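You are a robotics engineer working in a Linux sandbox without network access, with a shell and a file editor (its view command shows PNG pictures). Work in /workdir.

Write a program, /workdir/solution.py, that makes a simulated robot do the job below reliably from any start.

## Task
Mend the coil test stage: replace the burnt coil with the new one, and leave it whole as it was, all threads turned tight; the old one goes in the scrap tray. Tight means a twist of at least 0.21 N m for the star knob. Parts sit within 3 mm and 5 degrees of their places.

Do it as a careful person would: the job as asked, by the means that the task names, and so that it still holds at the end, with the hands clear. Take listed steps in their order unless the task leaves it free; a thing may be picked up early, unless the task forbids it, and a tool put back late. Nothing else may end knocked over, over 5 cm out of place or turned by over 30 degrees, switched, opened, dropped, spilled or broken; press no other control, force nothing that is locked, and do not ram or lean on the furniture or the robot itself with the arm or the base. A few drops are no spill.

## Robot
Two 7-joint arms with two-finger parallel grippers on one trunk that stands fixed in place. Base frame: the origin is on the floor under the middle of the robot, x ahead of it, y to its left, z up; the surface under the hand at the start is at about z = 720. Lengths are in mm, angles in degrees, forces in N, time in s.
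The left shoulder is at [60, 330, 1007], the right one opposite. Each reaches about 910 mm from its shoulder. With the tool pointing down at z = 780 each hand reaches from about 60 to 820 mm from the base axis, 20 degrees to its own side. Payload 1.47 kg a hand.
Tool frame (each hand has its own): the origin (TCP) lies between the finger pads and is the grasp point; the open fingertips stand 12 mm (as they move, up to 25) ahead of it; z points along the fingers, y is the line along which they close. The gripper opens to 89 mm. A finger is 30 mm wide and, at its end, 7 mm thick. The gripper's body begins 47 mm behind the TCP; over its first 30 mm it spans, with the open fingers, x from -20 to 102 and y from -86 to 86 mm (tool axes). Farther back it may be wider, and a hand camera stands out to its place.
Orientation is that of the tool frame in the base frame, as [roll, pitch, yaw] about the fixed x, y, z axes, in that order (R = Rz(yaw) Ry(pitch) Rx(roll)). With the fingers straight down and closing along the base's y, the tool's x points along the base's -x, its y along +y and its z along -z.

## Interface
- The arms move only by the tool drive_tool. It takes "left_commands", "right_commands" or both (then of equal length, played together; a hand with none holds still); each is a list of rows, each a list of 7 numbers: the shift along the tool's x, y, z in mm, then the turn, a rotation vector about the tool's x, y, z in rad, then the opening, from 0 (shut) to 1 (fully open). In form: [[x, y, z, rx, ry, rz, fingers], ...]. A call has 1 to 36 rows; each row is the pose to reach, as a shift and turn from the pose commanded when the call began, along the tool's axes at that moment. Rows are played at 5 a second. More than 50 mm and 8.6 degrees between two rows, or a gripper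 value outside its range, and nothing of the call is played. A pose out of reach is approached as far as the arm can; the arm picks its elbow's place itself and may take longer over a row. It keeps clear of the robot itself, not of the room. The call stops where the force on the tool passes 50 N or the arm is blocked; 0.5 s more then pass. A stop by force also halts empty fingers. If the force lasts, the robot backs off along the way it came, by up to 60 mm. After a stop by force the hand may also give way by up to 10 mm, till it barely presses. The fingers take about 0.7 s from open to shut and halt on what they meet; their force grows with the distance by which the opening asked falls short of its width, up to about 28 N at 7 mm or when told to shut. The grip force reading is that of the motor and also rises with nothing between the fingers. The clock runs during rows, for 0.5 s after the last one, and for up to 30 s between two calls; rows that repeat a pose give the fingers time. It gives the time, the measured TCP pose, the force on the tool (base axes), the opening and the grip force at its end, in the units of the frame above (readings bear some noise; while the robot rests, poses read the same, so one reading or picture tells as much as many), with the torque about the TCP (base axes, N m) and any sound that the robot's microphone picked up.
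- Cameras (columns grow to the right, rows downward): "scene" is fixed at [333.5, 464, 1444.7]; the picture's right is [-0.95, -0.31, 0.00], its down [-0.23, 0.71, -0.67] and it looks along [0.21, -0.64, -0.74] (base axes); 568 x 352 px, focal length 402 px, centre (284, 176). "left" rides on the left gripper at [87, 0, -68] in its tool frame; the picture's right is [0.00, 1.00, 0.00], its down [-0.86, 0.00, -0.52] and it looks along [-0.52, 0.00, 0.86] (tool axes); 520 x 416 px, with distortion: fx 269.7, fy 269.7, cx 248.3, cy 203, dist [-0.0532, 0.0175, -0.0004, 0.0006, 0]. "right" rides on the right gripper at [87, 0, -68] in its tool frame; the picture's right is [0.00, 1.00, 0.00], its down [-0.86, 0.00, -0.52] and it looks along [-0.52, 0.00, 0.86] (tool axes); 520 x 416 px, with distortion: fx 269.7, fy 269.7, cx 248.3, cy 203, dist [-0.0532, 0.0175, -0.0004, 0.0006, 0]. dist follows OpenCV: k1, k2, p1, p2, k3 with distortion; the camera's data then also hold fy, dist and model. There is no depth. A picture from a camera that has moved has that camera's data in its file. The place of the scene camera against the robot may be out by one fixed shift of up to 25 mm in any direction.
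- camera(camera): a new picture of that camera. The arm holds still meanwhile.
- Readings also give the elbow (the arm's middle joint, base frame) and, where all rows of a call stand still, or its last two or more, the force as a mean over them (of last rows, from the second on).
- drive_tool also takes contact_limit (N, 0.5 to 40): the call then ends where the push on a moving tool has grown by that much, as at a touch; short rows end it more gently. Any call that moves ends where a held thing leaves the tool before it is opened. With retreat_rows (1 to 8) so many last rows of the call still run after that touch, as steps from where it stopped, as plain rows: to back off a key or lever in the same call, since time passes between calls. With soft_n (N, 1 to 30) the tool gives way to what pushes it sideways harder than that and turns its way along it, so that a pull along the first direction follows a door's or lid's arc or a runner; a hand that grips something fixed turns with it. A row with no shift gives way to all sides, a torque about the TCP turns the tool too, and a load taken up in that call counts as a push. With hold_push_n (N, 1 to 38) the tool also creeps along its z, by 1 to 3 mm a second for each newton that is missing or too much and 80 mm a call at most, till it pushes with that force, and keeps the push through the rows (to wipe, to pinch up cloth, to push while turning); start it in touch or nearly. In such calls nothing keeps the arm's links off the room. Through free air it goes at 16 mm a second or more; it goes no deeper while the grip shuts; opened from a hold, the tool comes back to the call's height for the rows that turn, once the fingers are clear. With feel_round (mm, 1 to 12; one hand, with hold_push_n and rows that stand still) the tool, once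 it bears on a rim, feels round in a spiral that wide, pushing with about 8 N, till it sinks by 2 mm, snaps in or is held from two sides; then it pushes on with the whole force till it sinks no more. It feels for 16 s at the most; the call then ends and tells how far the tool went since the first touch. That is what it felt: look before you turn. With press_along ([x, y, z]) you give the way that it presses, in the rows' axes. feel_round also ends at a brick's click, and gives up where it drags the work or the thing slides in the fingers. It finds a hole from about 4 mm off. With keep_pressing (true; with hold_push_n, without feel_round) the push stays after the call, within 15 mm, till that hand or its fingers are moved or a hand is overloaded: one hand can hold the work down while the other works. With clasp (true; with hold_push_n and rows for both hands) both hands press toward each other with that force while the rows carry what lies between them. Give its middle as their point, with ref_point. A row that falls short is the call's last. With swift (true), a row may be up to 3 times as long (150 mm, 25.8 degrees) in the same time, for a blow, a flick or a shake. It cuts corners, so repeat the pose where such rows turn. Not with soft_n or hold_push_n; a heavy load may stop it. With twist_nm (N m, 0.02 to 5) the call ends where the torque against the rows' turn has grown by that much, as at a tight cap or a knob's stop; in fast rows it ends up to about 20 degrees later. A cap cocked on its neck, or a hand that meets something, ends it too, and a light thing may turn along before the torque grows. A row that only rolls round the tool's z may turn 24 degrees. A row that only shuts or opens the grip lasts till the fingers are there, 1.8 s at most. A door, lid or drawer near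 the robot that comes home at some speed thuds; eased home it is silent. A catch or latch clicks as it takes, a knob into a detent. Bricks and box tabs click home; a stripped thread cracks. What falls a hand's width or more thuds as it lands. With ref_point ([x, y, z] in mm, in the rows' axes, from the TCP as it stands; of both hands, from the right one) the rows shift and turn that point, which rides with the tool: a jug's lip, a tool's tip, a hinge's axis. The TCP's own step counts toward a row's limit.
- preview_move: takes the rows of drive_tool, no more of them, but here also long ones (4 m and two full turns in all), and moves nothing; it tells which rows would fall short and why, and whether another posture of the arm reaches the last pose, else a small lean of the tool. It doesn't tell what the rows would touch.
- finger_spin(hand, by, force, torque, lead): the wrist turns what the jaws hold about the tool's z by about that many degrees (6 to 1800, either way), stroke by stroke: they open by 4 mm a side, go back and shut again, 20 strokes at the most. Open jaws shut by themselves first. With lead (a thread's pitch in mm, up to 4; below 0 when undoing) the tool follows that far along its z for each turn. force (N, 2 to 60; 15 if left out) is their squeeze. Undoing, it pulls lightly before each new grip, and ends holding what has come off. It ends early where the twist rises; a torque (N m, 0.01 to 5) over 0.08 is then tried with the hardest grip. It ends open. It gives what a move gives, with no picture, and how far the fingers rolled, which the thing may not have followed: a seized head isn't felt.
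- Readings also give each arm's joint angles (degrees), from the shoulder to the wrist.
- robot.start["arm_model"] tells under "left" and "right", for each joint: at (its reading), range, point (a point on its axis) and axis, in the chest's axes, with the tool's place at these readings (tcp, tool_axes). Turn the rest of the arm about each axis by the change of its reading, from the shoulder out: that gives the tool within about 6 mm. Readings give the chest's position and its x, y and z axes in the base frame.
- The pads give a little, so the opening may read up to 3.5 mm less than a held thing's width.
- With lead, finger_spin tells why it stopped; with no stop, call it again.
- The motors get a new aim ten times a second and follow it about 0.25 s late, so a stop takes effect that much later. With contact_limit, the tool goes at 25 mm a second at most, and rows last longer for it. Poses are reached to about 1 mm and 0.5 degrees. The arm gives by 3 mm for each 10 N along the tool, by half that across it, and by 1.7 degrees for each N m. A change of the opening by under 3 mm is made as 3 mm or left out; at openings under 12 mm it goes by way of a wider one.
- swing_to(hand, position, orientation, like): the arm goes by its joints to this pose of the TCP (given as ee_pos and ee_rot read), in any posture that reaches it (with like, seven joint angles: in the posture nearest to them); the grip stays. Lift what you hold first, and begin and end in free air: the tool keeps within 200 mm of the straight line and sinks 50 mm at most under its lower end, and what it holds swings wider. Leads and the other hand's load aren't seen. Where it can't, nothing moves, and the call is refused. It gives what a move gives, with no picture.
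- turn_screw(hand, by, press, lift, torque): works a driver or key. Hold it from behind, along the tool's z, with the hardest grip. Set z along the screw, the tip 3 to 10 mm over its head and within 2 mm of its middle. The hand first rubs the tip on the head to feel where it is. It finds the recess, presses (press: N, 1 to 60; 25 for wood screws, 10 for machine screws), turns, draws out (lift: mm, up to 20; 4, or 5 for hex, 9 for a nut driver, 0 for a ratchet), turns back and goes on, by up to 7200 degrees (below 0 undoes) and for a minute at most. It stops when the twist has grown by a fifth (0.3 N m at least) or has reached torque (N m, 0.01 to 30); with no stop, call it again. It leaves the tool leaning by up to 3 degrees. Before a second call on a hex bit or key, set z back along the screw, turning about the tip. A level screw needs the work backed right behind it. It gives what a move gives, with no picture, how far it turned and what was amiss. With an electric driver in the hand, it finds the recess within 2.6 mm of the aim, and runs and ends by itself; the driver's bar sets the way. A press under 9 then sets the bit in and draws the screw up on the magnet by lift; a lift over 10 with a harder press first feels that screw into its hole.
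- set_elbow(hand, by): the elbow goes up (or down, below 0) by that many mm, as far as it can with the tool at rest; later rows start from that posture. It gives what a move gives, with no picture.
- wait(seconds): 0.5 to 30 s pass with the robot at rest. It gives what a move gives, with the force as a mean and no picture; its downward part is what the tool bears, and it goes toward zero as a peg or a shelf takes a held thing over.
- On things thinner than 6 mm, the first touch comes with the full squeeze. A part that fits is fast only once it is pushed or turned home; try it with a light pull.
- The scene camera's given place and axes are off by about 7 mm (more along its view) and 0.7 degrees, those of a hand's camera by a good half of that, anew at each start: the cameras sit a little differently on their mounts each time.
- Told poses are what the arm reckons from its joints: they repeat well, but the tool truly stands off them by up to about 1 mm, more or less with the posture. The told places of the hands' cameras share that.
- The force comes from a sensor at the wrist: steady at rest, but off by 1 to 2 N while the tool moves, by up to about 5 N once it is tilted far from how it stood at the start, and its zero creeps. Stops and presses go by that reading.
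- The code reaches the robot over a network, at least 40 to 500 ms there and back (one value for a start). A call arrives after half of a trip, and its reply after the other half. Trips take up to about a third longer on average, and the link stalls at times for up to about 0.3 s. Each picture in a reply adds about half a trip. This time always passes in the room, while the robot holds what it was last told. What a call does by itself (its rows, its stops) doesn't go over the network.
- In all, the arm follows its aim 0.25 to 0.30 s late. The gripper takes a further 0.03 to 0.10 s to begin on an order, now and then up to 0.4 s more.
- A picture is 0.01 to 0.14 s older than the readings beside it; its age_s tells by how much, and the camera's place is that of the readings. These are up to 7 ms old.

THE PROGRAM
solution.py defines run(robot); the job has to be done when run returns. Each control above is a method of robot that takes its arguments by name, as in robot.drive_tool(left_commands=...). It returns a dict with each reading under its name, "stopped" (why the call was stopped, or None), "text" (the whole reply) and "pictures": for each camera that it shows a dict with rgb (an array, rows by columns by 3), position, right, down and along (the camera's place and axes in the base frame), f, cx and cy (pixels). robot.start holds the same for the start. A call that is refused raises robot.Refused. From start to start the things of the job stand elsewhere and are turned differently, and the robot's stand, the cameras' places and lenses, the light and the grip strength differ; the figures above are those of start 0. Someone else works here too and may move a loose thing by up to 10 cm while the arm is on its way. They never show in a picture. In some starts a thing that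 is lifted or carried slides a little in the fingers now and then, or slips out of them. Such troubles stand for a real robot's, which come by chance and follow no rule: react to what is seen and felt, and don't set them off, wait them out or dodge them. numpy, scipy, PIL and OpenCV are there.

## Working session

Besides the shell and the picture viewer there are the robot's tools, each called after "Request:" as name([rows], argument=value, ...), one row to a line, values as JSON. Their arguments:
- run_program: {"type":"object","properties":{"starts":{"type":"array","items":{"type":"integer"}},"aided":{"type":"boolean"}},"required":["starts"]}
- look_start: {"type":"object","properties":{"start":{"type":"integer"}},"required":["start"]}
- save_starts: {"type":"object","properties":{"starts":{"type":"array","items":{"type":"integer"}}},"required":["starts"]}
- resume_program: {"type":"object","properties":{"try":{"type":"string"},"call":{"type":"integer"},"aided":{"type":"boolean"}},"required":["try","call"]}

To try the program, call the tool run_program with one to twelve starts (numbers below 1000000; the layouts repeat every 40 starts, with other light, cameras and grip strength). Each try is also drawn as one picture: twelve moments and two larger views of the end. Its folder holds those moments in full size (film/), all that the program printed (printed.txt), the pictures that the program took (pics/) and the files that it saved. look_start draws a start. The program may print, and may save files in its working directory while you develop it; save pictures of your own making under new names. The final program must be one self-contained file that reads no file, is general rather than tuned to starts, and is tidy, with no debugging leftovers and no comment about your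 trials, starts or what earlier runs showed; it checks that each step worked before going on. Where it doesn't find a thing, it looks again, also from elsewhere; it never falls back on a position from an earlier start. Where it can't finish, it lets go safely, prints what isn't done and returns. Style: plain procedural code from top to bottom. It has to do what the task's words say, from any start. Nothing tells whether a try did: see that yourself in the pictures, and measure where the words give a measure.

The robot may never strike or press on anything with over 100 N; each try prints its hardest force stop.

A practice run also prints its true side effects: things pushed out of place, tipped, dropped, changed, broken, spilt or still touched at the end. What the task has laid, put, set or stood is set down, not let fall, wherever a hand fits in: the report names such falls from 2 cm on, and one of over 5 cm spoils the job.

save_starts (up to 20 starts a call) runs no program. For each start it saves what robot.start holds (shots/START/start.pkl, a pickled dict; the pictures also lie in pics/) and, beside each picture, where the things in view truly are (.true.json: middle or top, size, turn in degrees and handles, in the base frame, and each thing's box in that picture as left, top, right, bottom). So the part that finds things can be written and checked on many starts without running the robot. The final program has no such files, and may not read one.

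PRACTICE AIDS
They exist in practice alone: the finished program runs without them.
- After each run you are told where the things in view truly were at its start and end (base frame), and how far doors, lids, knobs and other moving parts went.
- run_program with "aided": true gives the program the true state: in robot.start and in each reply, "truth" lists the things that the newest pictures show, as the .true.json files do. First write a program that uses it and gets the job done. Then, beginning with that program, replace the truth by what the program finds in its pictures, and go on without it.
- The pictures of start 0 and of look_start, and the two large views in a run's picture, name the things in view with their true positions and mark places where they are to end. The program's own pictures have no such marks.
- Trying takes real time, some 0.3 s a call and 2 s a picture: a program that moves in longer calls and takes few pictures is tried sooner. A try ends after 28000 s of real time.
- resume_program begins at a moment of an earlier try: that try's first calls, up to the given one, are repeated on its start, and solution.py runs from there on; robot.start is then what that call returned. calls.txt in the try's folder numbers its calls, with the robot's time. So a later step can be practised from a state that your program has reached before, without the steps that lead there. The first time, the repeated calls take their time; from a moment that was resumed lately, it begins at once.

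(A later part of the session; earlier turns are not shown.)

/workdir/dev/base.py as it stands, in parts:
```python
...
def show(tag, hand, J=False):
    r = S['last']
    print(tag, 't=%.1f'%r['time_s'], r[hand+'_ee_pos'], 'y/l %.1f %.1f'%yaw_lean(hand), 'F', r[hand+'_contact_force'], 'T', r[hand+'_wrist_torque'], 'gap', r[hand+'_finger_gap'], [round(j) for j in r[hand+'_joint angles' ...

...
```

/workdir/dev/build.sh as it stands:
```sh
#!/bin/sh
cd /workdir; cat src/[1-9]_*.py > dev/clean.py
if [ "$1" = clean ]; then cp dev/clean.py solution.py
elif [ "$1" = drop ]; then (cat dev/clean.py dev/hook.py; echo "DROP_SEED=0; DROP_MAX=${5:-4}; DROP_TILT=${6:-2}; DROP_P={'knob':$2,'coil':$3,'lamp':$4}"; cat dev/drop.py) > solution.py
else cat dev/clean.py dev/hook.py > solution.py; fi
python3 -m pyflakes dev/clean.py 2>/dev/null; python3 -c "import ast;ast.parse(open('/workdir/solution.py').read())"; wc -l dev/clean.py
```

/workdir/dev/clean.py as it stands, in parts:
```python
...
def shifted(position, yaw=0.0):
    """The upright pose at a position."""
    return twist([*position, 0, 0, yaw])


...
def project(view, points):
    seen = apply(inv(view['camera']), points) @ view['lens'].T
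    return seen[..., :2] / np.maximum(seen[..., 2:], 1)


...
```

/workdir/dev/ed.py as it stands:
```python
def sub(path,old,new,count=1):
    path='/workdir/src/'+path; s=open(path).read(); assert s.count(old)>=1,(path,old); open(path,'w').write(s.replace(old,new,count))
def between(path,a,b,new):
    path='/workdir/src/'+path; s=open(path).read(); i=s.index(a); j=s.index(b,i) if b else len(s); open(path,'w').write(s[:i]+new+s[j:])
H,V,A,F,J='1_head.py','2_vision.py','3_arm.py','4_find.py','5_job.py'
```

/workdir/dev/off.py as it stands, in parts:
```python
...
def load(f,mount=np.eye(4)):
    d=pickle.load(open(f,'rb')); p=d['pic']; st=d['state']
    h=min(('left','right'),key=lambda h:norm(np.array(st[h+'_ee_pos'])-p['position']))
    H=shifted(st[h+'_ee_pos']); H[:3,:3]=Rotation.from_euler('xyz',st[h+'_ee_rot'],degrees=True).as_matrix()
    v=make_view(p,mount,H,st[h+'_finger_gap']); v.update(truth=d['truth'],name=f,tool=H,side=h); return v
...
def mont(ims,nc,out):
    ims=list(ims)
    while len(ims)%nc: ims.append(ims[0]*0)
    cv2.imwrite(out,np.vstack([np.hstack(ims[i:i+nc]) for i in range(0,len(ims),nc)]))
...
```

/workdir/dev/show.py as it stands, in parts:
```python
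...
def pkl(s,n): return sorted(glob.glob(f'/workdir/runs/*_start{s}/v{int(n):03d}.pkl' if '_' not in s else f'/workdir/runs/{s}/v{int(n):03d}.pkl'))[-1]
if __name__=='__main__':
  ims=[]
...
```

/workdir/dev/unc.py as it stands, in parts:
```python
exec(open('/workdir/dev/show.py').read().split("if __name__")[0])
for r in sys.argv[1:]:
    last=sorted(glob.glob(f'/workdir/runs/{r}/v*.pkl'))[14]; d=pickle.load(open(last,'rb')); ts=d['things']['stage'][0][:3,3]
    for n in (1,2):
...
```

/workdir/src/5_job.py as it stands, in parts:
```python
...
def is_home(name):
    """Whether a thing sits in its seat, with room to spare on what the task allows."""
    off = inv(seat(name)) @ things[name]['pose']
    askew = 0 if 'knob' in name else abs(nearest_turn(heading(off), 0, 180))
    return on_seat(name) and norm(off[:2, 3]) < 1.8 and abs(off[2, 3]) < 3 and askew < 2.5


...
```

```bash
cd /workdir; for s in 304 312 313; do echo == $s; grep -E "PRINT|TRUTH|PLAN|!!!" runs/026_start$s/log.txt | awk '$1>60' | cut -c1-150; done; python3 dev/stat.py 025 026 | cut -c1-150
```

```text
== 304
  64.0   PLAN near knob right -143.7 0 way 0.0 0.1s
 129.4     TRUTH star knob [562.0, 0.0, 807.0] -89.0 0 held []
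 198.7   PLAN far knob right -143.8 0 way 0.0 0.0s
 256.6     TRUTH star knob [668.0, 0.0, 807.0] -88.0 0 held []
 306.3     TRUTH star knob [668.0, 0.0, 812.0] -85.0 1 held []
 326.7   PLAN clamp right -179.8 0 way 0.0 0.0s
 358.1   PLAN burnt coil left 180.2 0 way 0.0 0.0s
 381.6     TRUTH burnt coil [634.0, 10.0, 776.0] -13.0 49 held ['burnt coil']
 383.3     TRUTH burnt coil [630.0, 0.0, 767.0] -2.0 30 held []
 383.3 PRINT Trouble: the burnt coil slipped out of the fingers.
 388.1   PLAN burnt coil right -1.0 -8 way 0.0 0.6s
 420.9     TRUTH burnt coil [631.0, -1.0, 793.0] 0.0 28 held ['burnt coil']
 422.1     TRUTH burnt coil [632.0, -1.0, 858.0] 0.0 28 held ['burnt coil']
 425.4     TRUTH burnt coil [395.0, -93.0, 860.0] -90.0 28 held ['burnt coil']
 429.8     TRUTH burnt coil [395.0, -94.0, 769.0] -91.0 28 held ['burnt coil']
 434.8     TRUTH burnt coil [395.0, -94.0, 748.0] -90.0 28 held ['burnt coil']
 436.0     TRUTH burnt coil [403.0, -94.0, 745.0] -91.0 45 held []
 438.4   PLAN burnt coil left 179.1 0 way 0.0 0.0s
 461.5     TRUTH burnt coil [403.0, -94.0, 775.0] -91.0 45 held ['burnt coil']
 462.6     TRUTH burnt coil [404.0, -94.0, 850.0] -91.0 45 held ['burnt coil']
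 465.2     TRUTH burnt coil [602.0, 223.0, 852.0] -90.0 45 held ['burnt coil']
 470.4     TRUTH burnt coil [603.0, 224.0, 768.0] -90.0 45 held ['burnt coil']
 475.1     TRUTH burnt coil [602.0, 224.0, 749.0] -90.0 45 held ['burnt coil']
 478.7   PLAN new coil right -90.7 0 way 0.0 0.0s
 528.0   PLAN clamp right -179.5 0 way 0.0 0.0s
 562.4   PLAN far knob right -137.8 0 way 0.0 0.0s
 696.3 PRINT The far knob is tight at 0.34 N m.
 696.3   PLAN near knob right -138.0 0 way 0.0 0.0s
 828.5 PRINT The near knob is tight at 0.34 N m.
 840.4 PRINT The stage is mended.
== 312
  79.3   PLAN near knob left 144.2 0 way 0.0 0.0s
 144.4     TRUTH star knob [562.0, 50.0, 807.0] -90.0 0 held []
 195.9     TRUTH star knob [562.0, 50.0, 811.0] -90.0 1 held []
 215.2   PLAN far knob left 144.2 0 way 0.0 0.1s
 276.0     TRUTH star knob [668.0, 50.0, 807.0] -89.0 0 held []
 329.1     TRUTH star knob [668.0, 50.0, 811.0] -89.0 0 held []
 348.7   PLAN clamp left 180.2 0 way 0.0 0.0s
 380.6   PLAN burnt coil left 180.2 0 way 0.0 0.0s
 415.8   PLAN new coil left 61.8 0 way 0.0 0.0s
 435.4     TRUTH new coil [477.0, -66.0, 745.0] 157.0 0 held ['new coil']
 437.1 PRINT Trouble: the new coil slipped out of the fingers.
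 442.2   PLAN new coil left 66.6 0 way 0.0 0.0s
 464.0 !!! heard thud
 464.0     TRUTH new coil [416.0, -20.0, 742.0] 37.0 90 held ['new coil']
 464.0     TRUTH star knob [432.0, 19.0, 729.0] 166.0 0 held ['new coil']
 465.7 PRINT Trouble: the new coil slipped out of the fingers.
 470.2   PLAN new coil left 136.4 24 way 90.0 0.1s
 494.7     TRUTH new coil [416.0, -19.0, 772.0] 110.0 90 held ['new coil']
 496.3     TRUTH new coil [416.0, -20.0, 849.0] 110.0 90 held ['new coil']
 498.4     TRUTH new coil [376.0, 180.0, 849.0] -89.0 107 held ['new coil']
 499.3     TRUTH new coil [375.0, 181.0, 856.0] -89.0 107 held ['new coil']
 501.7     TRUTH new coil [375.0, 159.0, 871.0] -90.0 134 held ['new coil']
 506.6     TRUTH new coil [375.0, 160.0, 768.0] -90.0 134 held ['new coil']
 511.6     TRUTH new coil [376.0, 160.0, 749.0] -90.0 135 held ['new coil']
 512.9     TRUTH new coil [376.0, 161.0, 745.0] -88.0 135 held []
 518.9   PLAN new coil left 182.0 0 way 0.0 0.0s
 537.9     TRUTH new coil [377.0, 162.0, 775.0] -88.0 135 held ['new coil']
 538.9     TRUTH new coil [376.0, 162.0, 850.0] -88.0 135 held ['new coil']
 541.0     TRUTH new coil [616.0, 50.0, 851.0] -90.0 135 held ['new coil']
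 543.9     TRUTH new coil [616.0, 51.0, 799.0] -90.0 135 held ['new coil']
 546.7     TRUTH new coil [615.0, 50.0, 789.0] -90.0 135 held ['new coil']
 562.0     TRUTH new coil [615.0, 50.0, 761.0] -90.0 135 held ['new coil']
 567.5   PLAN clamp left 180.1 0 way 0.0 0.0s
 602.5   PLAN far knob left 151.5 0 way 0.0 0.0s
 752.2 PRINT The far knob is tight at 0.33 N m.
 752.2   PLAN near knob left 145.0 0 way 0.0 0.0s
 760.4   PLAN near knob left 146.9 0 way 0.0 0.0s
 773.7     TRUTH star knob [367.0, 99.0, 736.0] -85.0 85 held ['near knob']
 775.2     TRUTH star knob [365.0, 125.0, 735.0] -91.0 90 held []
 775.2 PRINT Trouble: the near knob slipped out of the fingers.
 778.9   PLAN near knob left -1.9 24 way 90.0 0.1s
 805.2     TRUTH star knob [365.0, 125.0, 747.0] -92.0 90 held ['near knob']
 806.6     TRUTH star knob [365.0, 125.0, 841.0] -91.0 90 held ['near knob']
 809.9     TRUTH star knob [427.0, 80.0, 852.0] 51.0 66 held ['near knob']
 812.1     TRUTH star knob [425.0, 59.0, 848.0] 71.0 12 held ['near knob']
 816.9     TRUTH star knob [425.0, 58.0, 749.0] 71.0 11 held ['near knob']
 821.6     TRUTH star knob [425.0, 58.0, 731.0] 71.0 11 held ['near knob']
 823.0     TRUTH star knob [425.0, 62.0, 729.0] 71.0 0 held []
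 829.0   PLAN near knob left 126.3 0 way 0.0 0.0s
 972.0 PRINT The near knob is tight at 0.39 N m.
 983.4 PRINT The stage is mended.
== 313
  73.7   PLAN near knob right -143.9 0 way 0.0 0.0s
 149.9     TRUTH star knob [612.0, 0.0, 807.0] -88.0 0 held []
 225.7   PLAN far knob right -143.9 -14 way 0.0 0.1s
 373.9     TRUTH star knob [718.0, 0.0, 807.0] 127.0 0 held []
 560.8   PLAN clamp right -180.0 0 way 0.0 0.0s
 595.3   PLAN burnt coil left 180.1 0 way 0.0 0.0s
 640.0   PLAN new coil right -255.5 0 way 0.0 0.0s
 689.7   PLAN clamp right -180.0 0 way 0.0 0.0s
 741.1   PLAN far knob right -143.1 -14 way 0.0 0.1s
1065.5 PRINT The far knob is tight at 0.36 N m.
1065.5   PLAN near knob right -140.8 0 way 0.0 0.0s
1221.5 PRINT The near knob is tight at 0.34 N m.
1234.5 PRINT The stage is mended.
025_start284 | l v023 err(0.6 -0.6 0.8) stage(0.5 0.5) end true(0 1) seen(-0.3 0.0) | clamp true(1 0) seen(0.6 0.2)
025_start292 | l v023 err(-0.2 1.0 0.8) stage(-0.3 0.1) end true(0 -1) seen(-1.5 -0.3) | clamp true(0 -1) seen(0.1 -0.9)
025_start293 | r v023 err(-2.1 0.7 -1.2) stage(-0.5 0.5) end true(1 0) seen(-0.6 0.7) | clamp true(1 0) seen(1.0 0.3)
025_start294 | r v023 err(0.7 0.0 2.4) stage(-1.1 -0.1) end true(0 0) seen(-1.4 -0.2) | clamp true(1 0) seen(0.5 0.0)
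025_start295 | r v024 err(-1.4 -1.7 0.4) stage(-1.0 -1.8) end true(-1 0) seen(-0.6 -0.3) | clamp true(1 0) seen(0.7 0.0)
025_start296 | r v023 err(1.7 1.2 1.4) stage(1.5 0.8) end true(0 0) seen(-0.4 -0.2) | clamp true(1 1) seen(0.6 0.4)
025_start297 | r v023 err(-0.7 -0.7 -0.4) stage(-0.6 -0.1) end true(0 1) seen(-0.2 0.5) | clamp true(0 0) seen(0.0 0.1)
025_start298 | r v023 err(0.0 -0.5 0.5) stage(-0.3 -0.9) end true(0 0) seen(-0.2 0.0) | clamp true(0 0) seen(-0.2 0.0)
025_start299 | l v023 err(-1.6 0.1 -1.6) stage(0.2 0.5) end true(1 0) seen(0.6 -0.4) | clamp true(0 0) seen(0.0 0.0)
025_start300 | None None | clamp 
025_start301 | r v023 err(-0.6 0.1 -0.1) stage(0.0 -0.0) end true(0 0) seen(0.3 -0.4) | clamp true(0 0) seen(-0.4 0.1)
025_start302 | r v023 err(2.6 1.1 2.5) stage(0.6 1.3) end true(0 0) seen(0.4 0.0) | clamp true(1 0) seen(0.7 -0.4)
026_start300 | r v023 err(0.4 -0.1 0.5) stage(1.0 -0.2) end true(0 0) seen(0.2 -0.2) | clamp true(0 1) seen(0.4 0.4)
026_start303 | r v023 err(0.5 1.3 0.7) stage(0.3 1.2) end true(0 0) seen(-0.3 -0.2) | clamp true(1 1) seen(0.6 0.7)
026_start304 | r v027 err(0.6 -0.7 0.4) stage(0.1 -0.1) end true(-1 0) seen(-0.6 0.1) | clamp true(0 0) seen(0.2 0.1)
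026_start305 | l v023 err(-0.1 -0.8 0.6) stage(-0.2 0.3) end true(0 1) seen(-1.7 0.0) | clamp true(0 0) seen(0.4 0.3)
026_start306 | r v023 err(1.5 0.2 1.0) stage(0.9 1.1) end true(1 0) seen(-0.4 0.3) | clamp true(0 0) seen(0.1 0.3)
026_start307 | r v027 err(1.2 -1.4 2.2) stage(-0.2 -1.4) end true(0 0) seen(0.4 0.2) | clamp true(0 1) seen(0.4 0.4)
026_start308 | l v023 err(-0.9 -0.9 -1.0) stage(0.8 -0.6) end true(1 0) seen(0.9 -0.3) | clamp true(1 0) seen(0.7 0.0)
026_start309 | r v023 err(1.4 1.2 1.5) stage(0.8 0.6) end true(0 0) seen(1.1 0.4) | clamp true(1 0) seen(1.0 0.5)
026_start310 | r v023 err(0.9 0.1 -0.4) stage(1.9 0.1) end true(1 0) seen(-0.3 0.4) | clamp true(0 1) seen(0.2 0.7)
026_start311 | r v023 err(0.0 -0.6 0.3) stage(-0.3 -0.7) end true(0 0) seen(0.2 -0.4) | clamp true(0 0) seen(0.0 -0.4)
026_start312 | l v029 err(1.0 0.7 -0.3) stage(1.2 0.6) end true(0 0) seen(-0.6 0.5) | clamp true(1 -1) seen(1.0 -0.6)
026_start313 | r v023 err(1.1 -1.0 1.2) stage(0.2 0.0) end true(0 1) seen(-0.1 0.5) | clamp true(0 0) seen(-0.2 -0.5)
```

View /workdir/runs/026_start312/film.png

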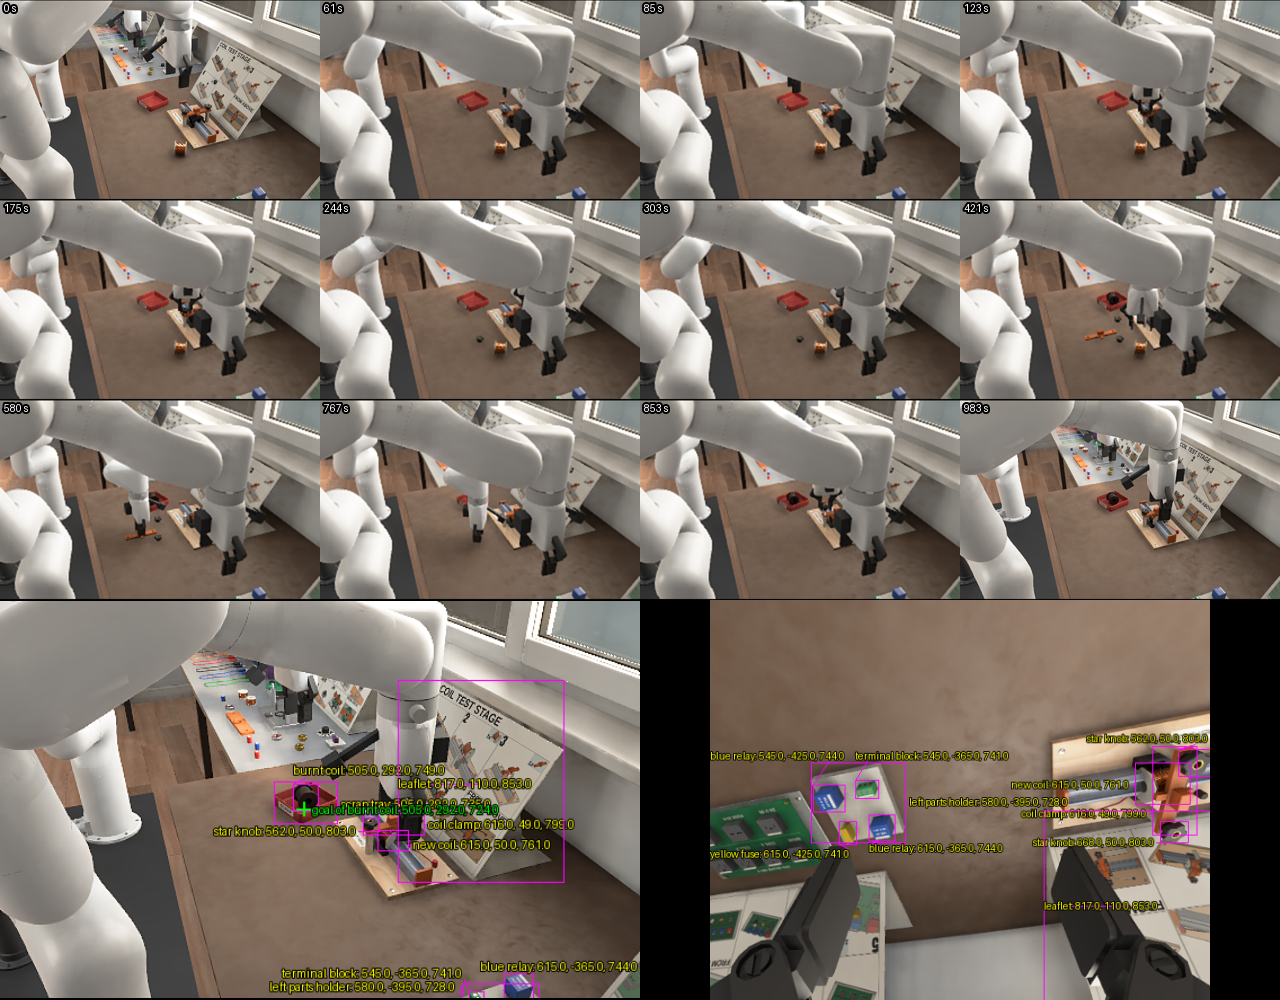

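```bash
cd /workdir; export OMP_NUM_THREADS=1 OPENBLAS_NUM_THREADS=1; grep -E "v02[2-4]" runs/026_start305/log.txt runs/025_start292/log.txt | cut -c1-200; python3 dev/show.py dev/o.png 3 2 "026_start305:24:new coil:refit" "025_start292:24:new coil:refit"; python3 -c "
import cv2
im=cv2.imread('/workdir/dev/o.png'); import numpy as np
cv2.imwrite('/workdir/dev/o.png',np.hstack([im[250:950,400:1100],im[250:950,1960:2660]]))"
```

```text
runs/026_start305/log.txt: 548.1 LOOK v022 left stage ([664.5, -49.9], -0.31)
runs/026_start305/log.txt: 548.1   SEE v022 held True new coil 0.87 ([666.3, -49.5, 799.6], -179.9, 'tilt', 0.1) TRUE [([667.0, -49.0, 799.0], 90.0, 0)] 0.2s
runs/026_start305/log.txt: 558.7 LOOK v023 left stage ([664.8, -49.7], -0.34)
runs/026_start305/log.txt: 558.7   SEE v023 held True new coil 0.93 ([664.9, -49.8, 761.6], 179.8, 'tilt', 0.2) TRUE [([665.0, -49.0, 761.0], 90.0, 0)] 0.2s
runs/026_start305/log.txt: 562.9 LOOK v024 left stage ([664.5, -49.9], -0.33)
runs/026_start305/log.txt: 562.9   SEE v024 refit new coil 0.90 ([662.8, -49.9, 761.0], 179.6, 'tilt', 0.0) TRUE [([665.0, -49.0, 761.0], 90.0, 0)] 0.0s
runs/025_start292/log.txt: 427.0 LOOK v022 left stage ([614.9, 50.2], -0.18)
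runs/025_start292/log.txt: 427.0   SEE v022 held True new coil 0.89 ([614.6, 50.6, 800.6], -179.9, 'tilt', 0.3) TRUE [([615.0, 50.0, 800.0], 90.0, 0)] 0.2s
runs/025_start292/log.txt: 436.2 LOOK v023 left stage ([614.7, 50.1], -0.14)
runs/025_start292/log.txt: 436.2   SEE v023 held True new coil 0.93 ([614.8, 50.0, 761.8], 179.5, 'tilt', 0.4) TRUE [([615.0, 49.0, 761.0], 90.0, 0)] 0.2s
runs/025_start292/log.txt: 440.6 LOOK v024 left stage ([615.0, 50.3], -0.14)
runs/025_start292/log.txt: 440.6   SEE v024 refit new coil 0.91 ([613.5, 50.0, 761.0], -179.9, 'tilt', 0.0) TRUE [([615.0, 49.0, 761.0], 90.0, 0)] 0.0s
026_start305:24:new coil:refit 0.9 None (array([662.7, -49.9, 761. ]), 0) [([665.0, -49.0, 761.0], 90.0, 0)] 0.0s
025_start292:24:new coil:refit 0.91 None (array([613.4,  49.9, 761. ]), 0) [([615.0, 49.0, 761.0], 90.0, 0)] 0.0s
```

View /workdir/dev/o.png

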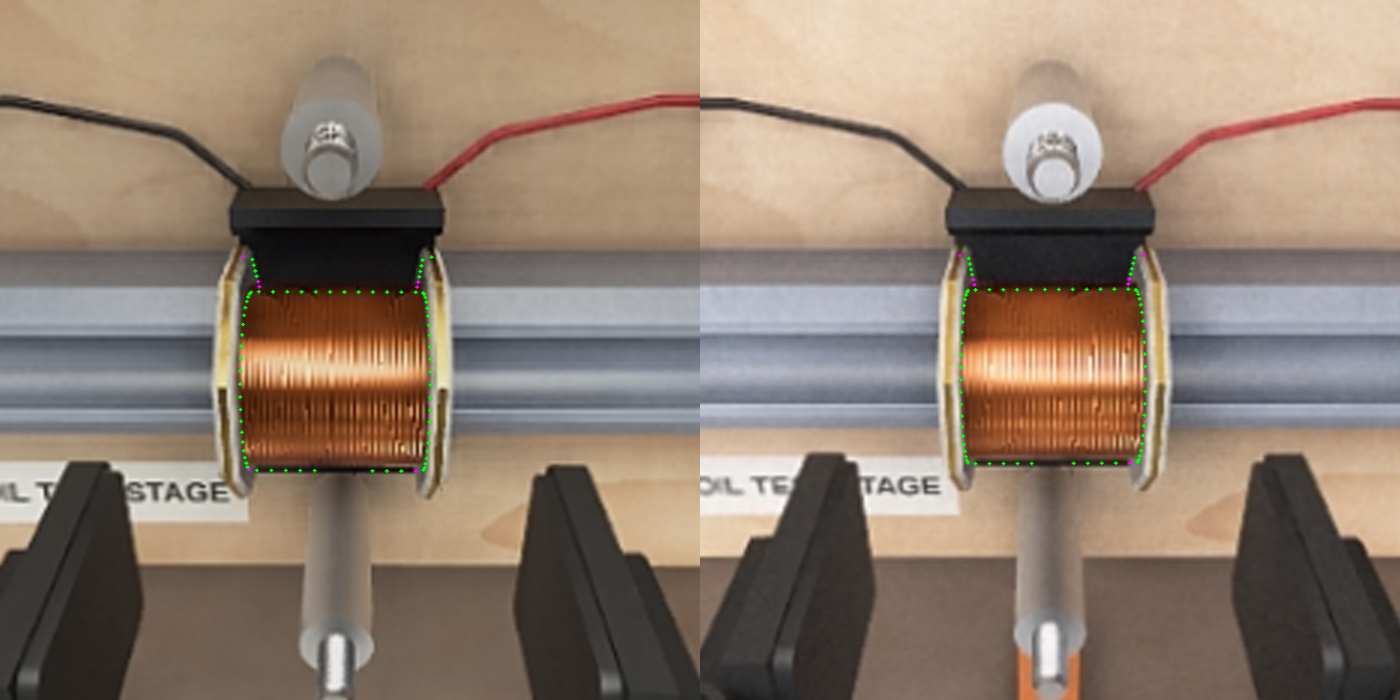

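```bash
cd /workdir; export OMP_NUM_THREADS=1 OPENBLAS_NUM_THREADS=1; cat > /tmp/c.py <<'EOF'
exec(open('/workdir/dev/show.py').read().split("if __name__")[0])
ims=[]
for r in ['026_start300','026_start303','026_start305','026_start306','026_start308','026_start310','025_start296','025_start299']:
    best=[]
    for f in sorted(glob.glob(f'/workdir/runs/{r}/v*.pkl'))[2:22]:
        v=load(f); T=[t for t in v['truth'] or [] if t['name']=='new coil' and t['centre'][2]<750]
        if not T: continue
        c=np.array(T[0]['centre']); p=project(v,c); d=c-v['camera'][:3,3]
        ax=shifted(c,T[0]['yaw'])[:3,0]
        if ((p>45)&(p<[475,370])).all(): best.append((d@ax/norm(d),norm(d),p,v))
    for sg in (1,-1):
        if not best: continue
        b=max(best,key=lambda b:sg*b[0]-b[1]/600); h=int(42*270/b[1]); x,y=b[2].astype(int)
        im=cv2.copyMakeBorder(b[3]['rgb'].astype(np.uint8)[:,:,::-1],100,100,100,100,0)[y+100-h:y+100+h,x+100-h:x+100+h]
        im=cv2.resize(im,(300,300),interpolation=cv2.INTER_CUBIC); cv2.putText(im,'%s %.2f'%(r[-3:],b[0]),(5,15),0,.5,(0,255,255),1); ims.append(im)
mont(ims,4,'dev/o.png')
EOF
python3 /tmp/c.py
```

```text
(no output)
```

View /workdir/dev/o.png

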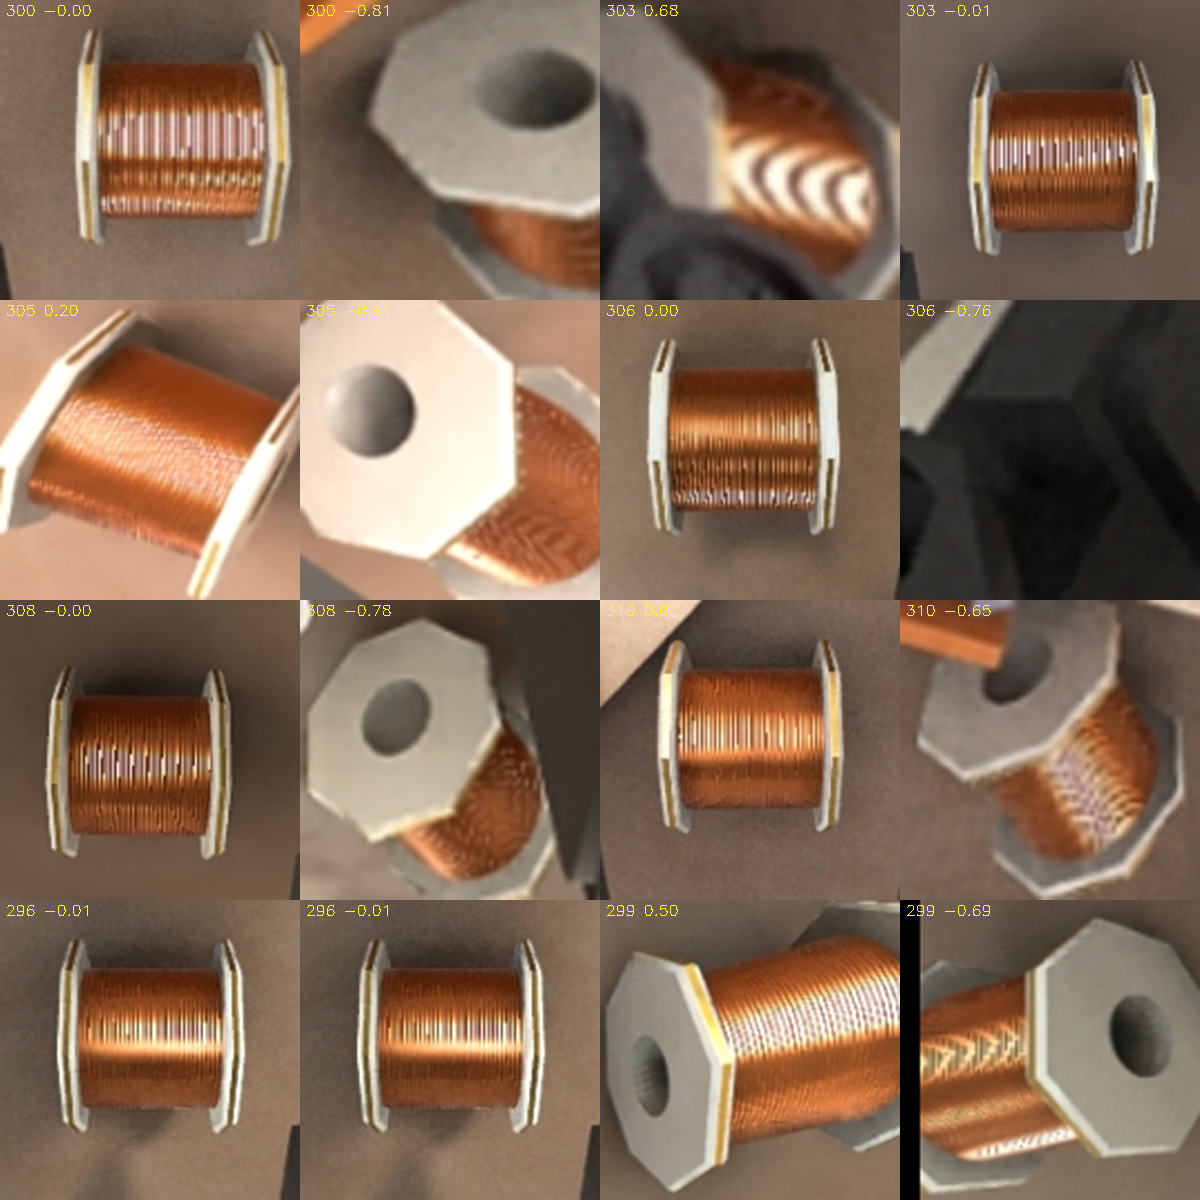

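```bash
cd /workdir; cat > /tmp/e.py <<'EOF'
exec(open('/workdir/dev/ed.py').read())
sub(J,"Whether a thing sits in its seat, with room to spare on what the task allows.","Whether a thing sits in its seat as closely as the task asks.")
sub(J,"norm(off[:2, 3]) < 1.8 and abs(off[2, 3]) < 3 and askew < 2.5","norm(off[:2, 3]) < 2.9 and abs(off[2, 3]) < 2.9 and askew < 4")
EOF
python3 /tmp/e.py; sh dev/build.sh; awk 'length>118{print FILENAME": "FNR": "length}' src/*.py
```

```text
1432 dev/clean.py
```

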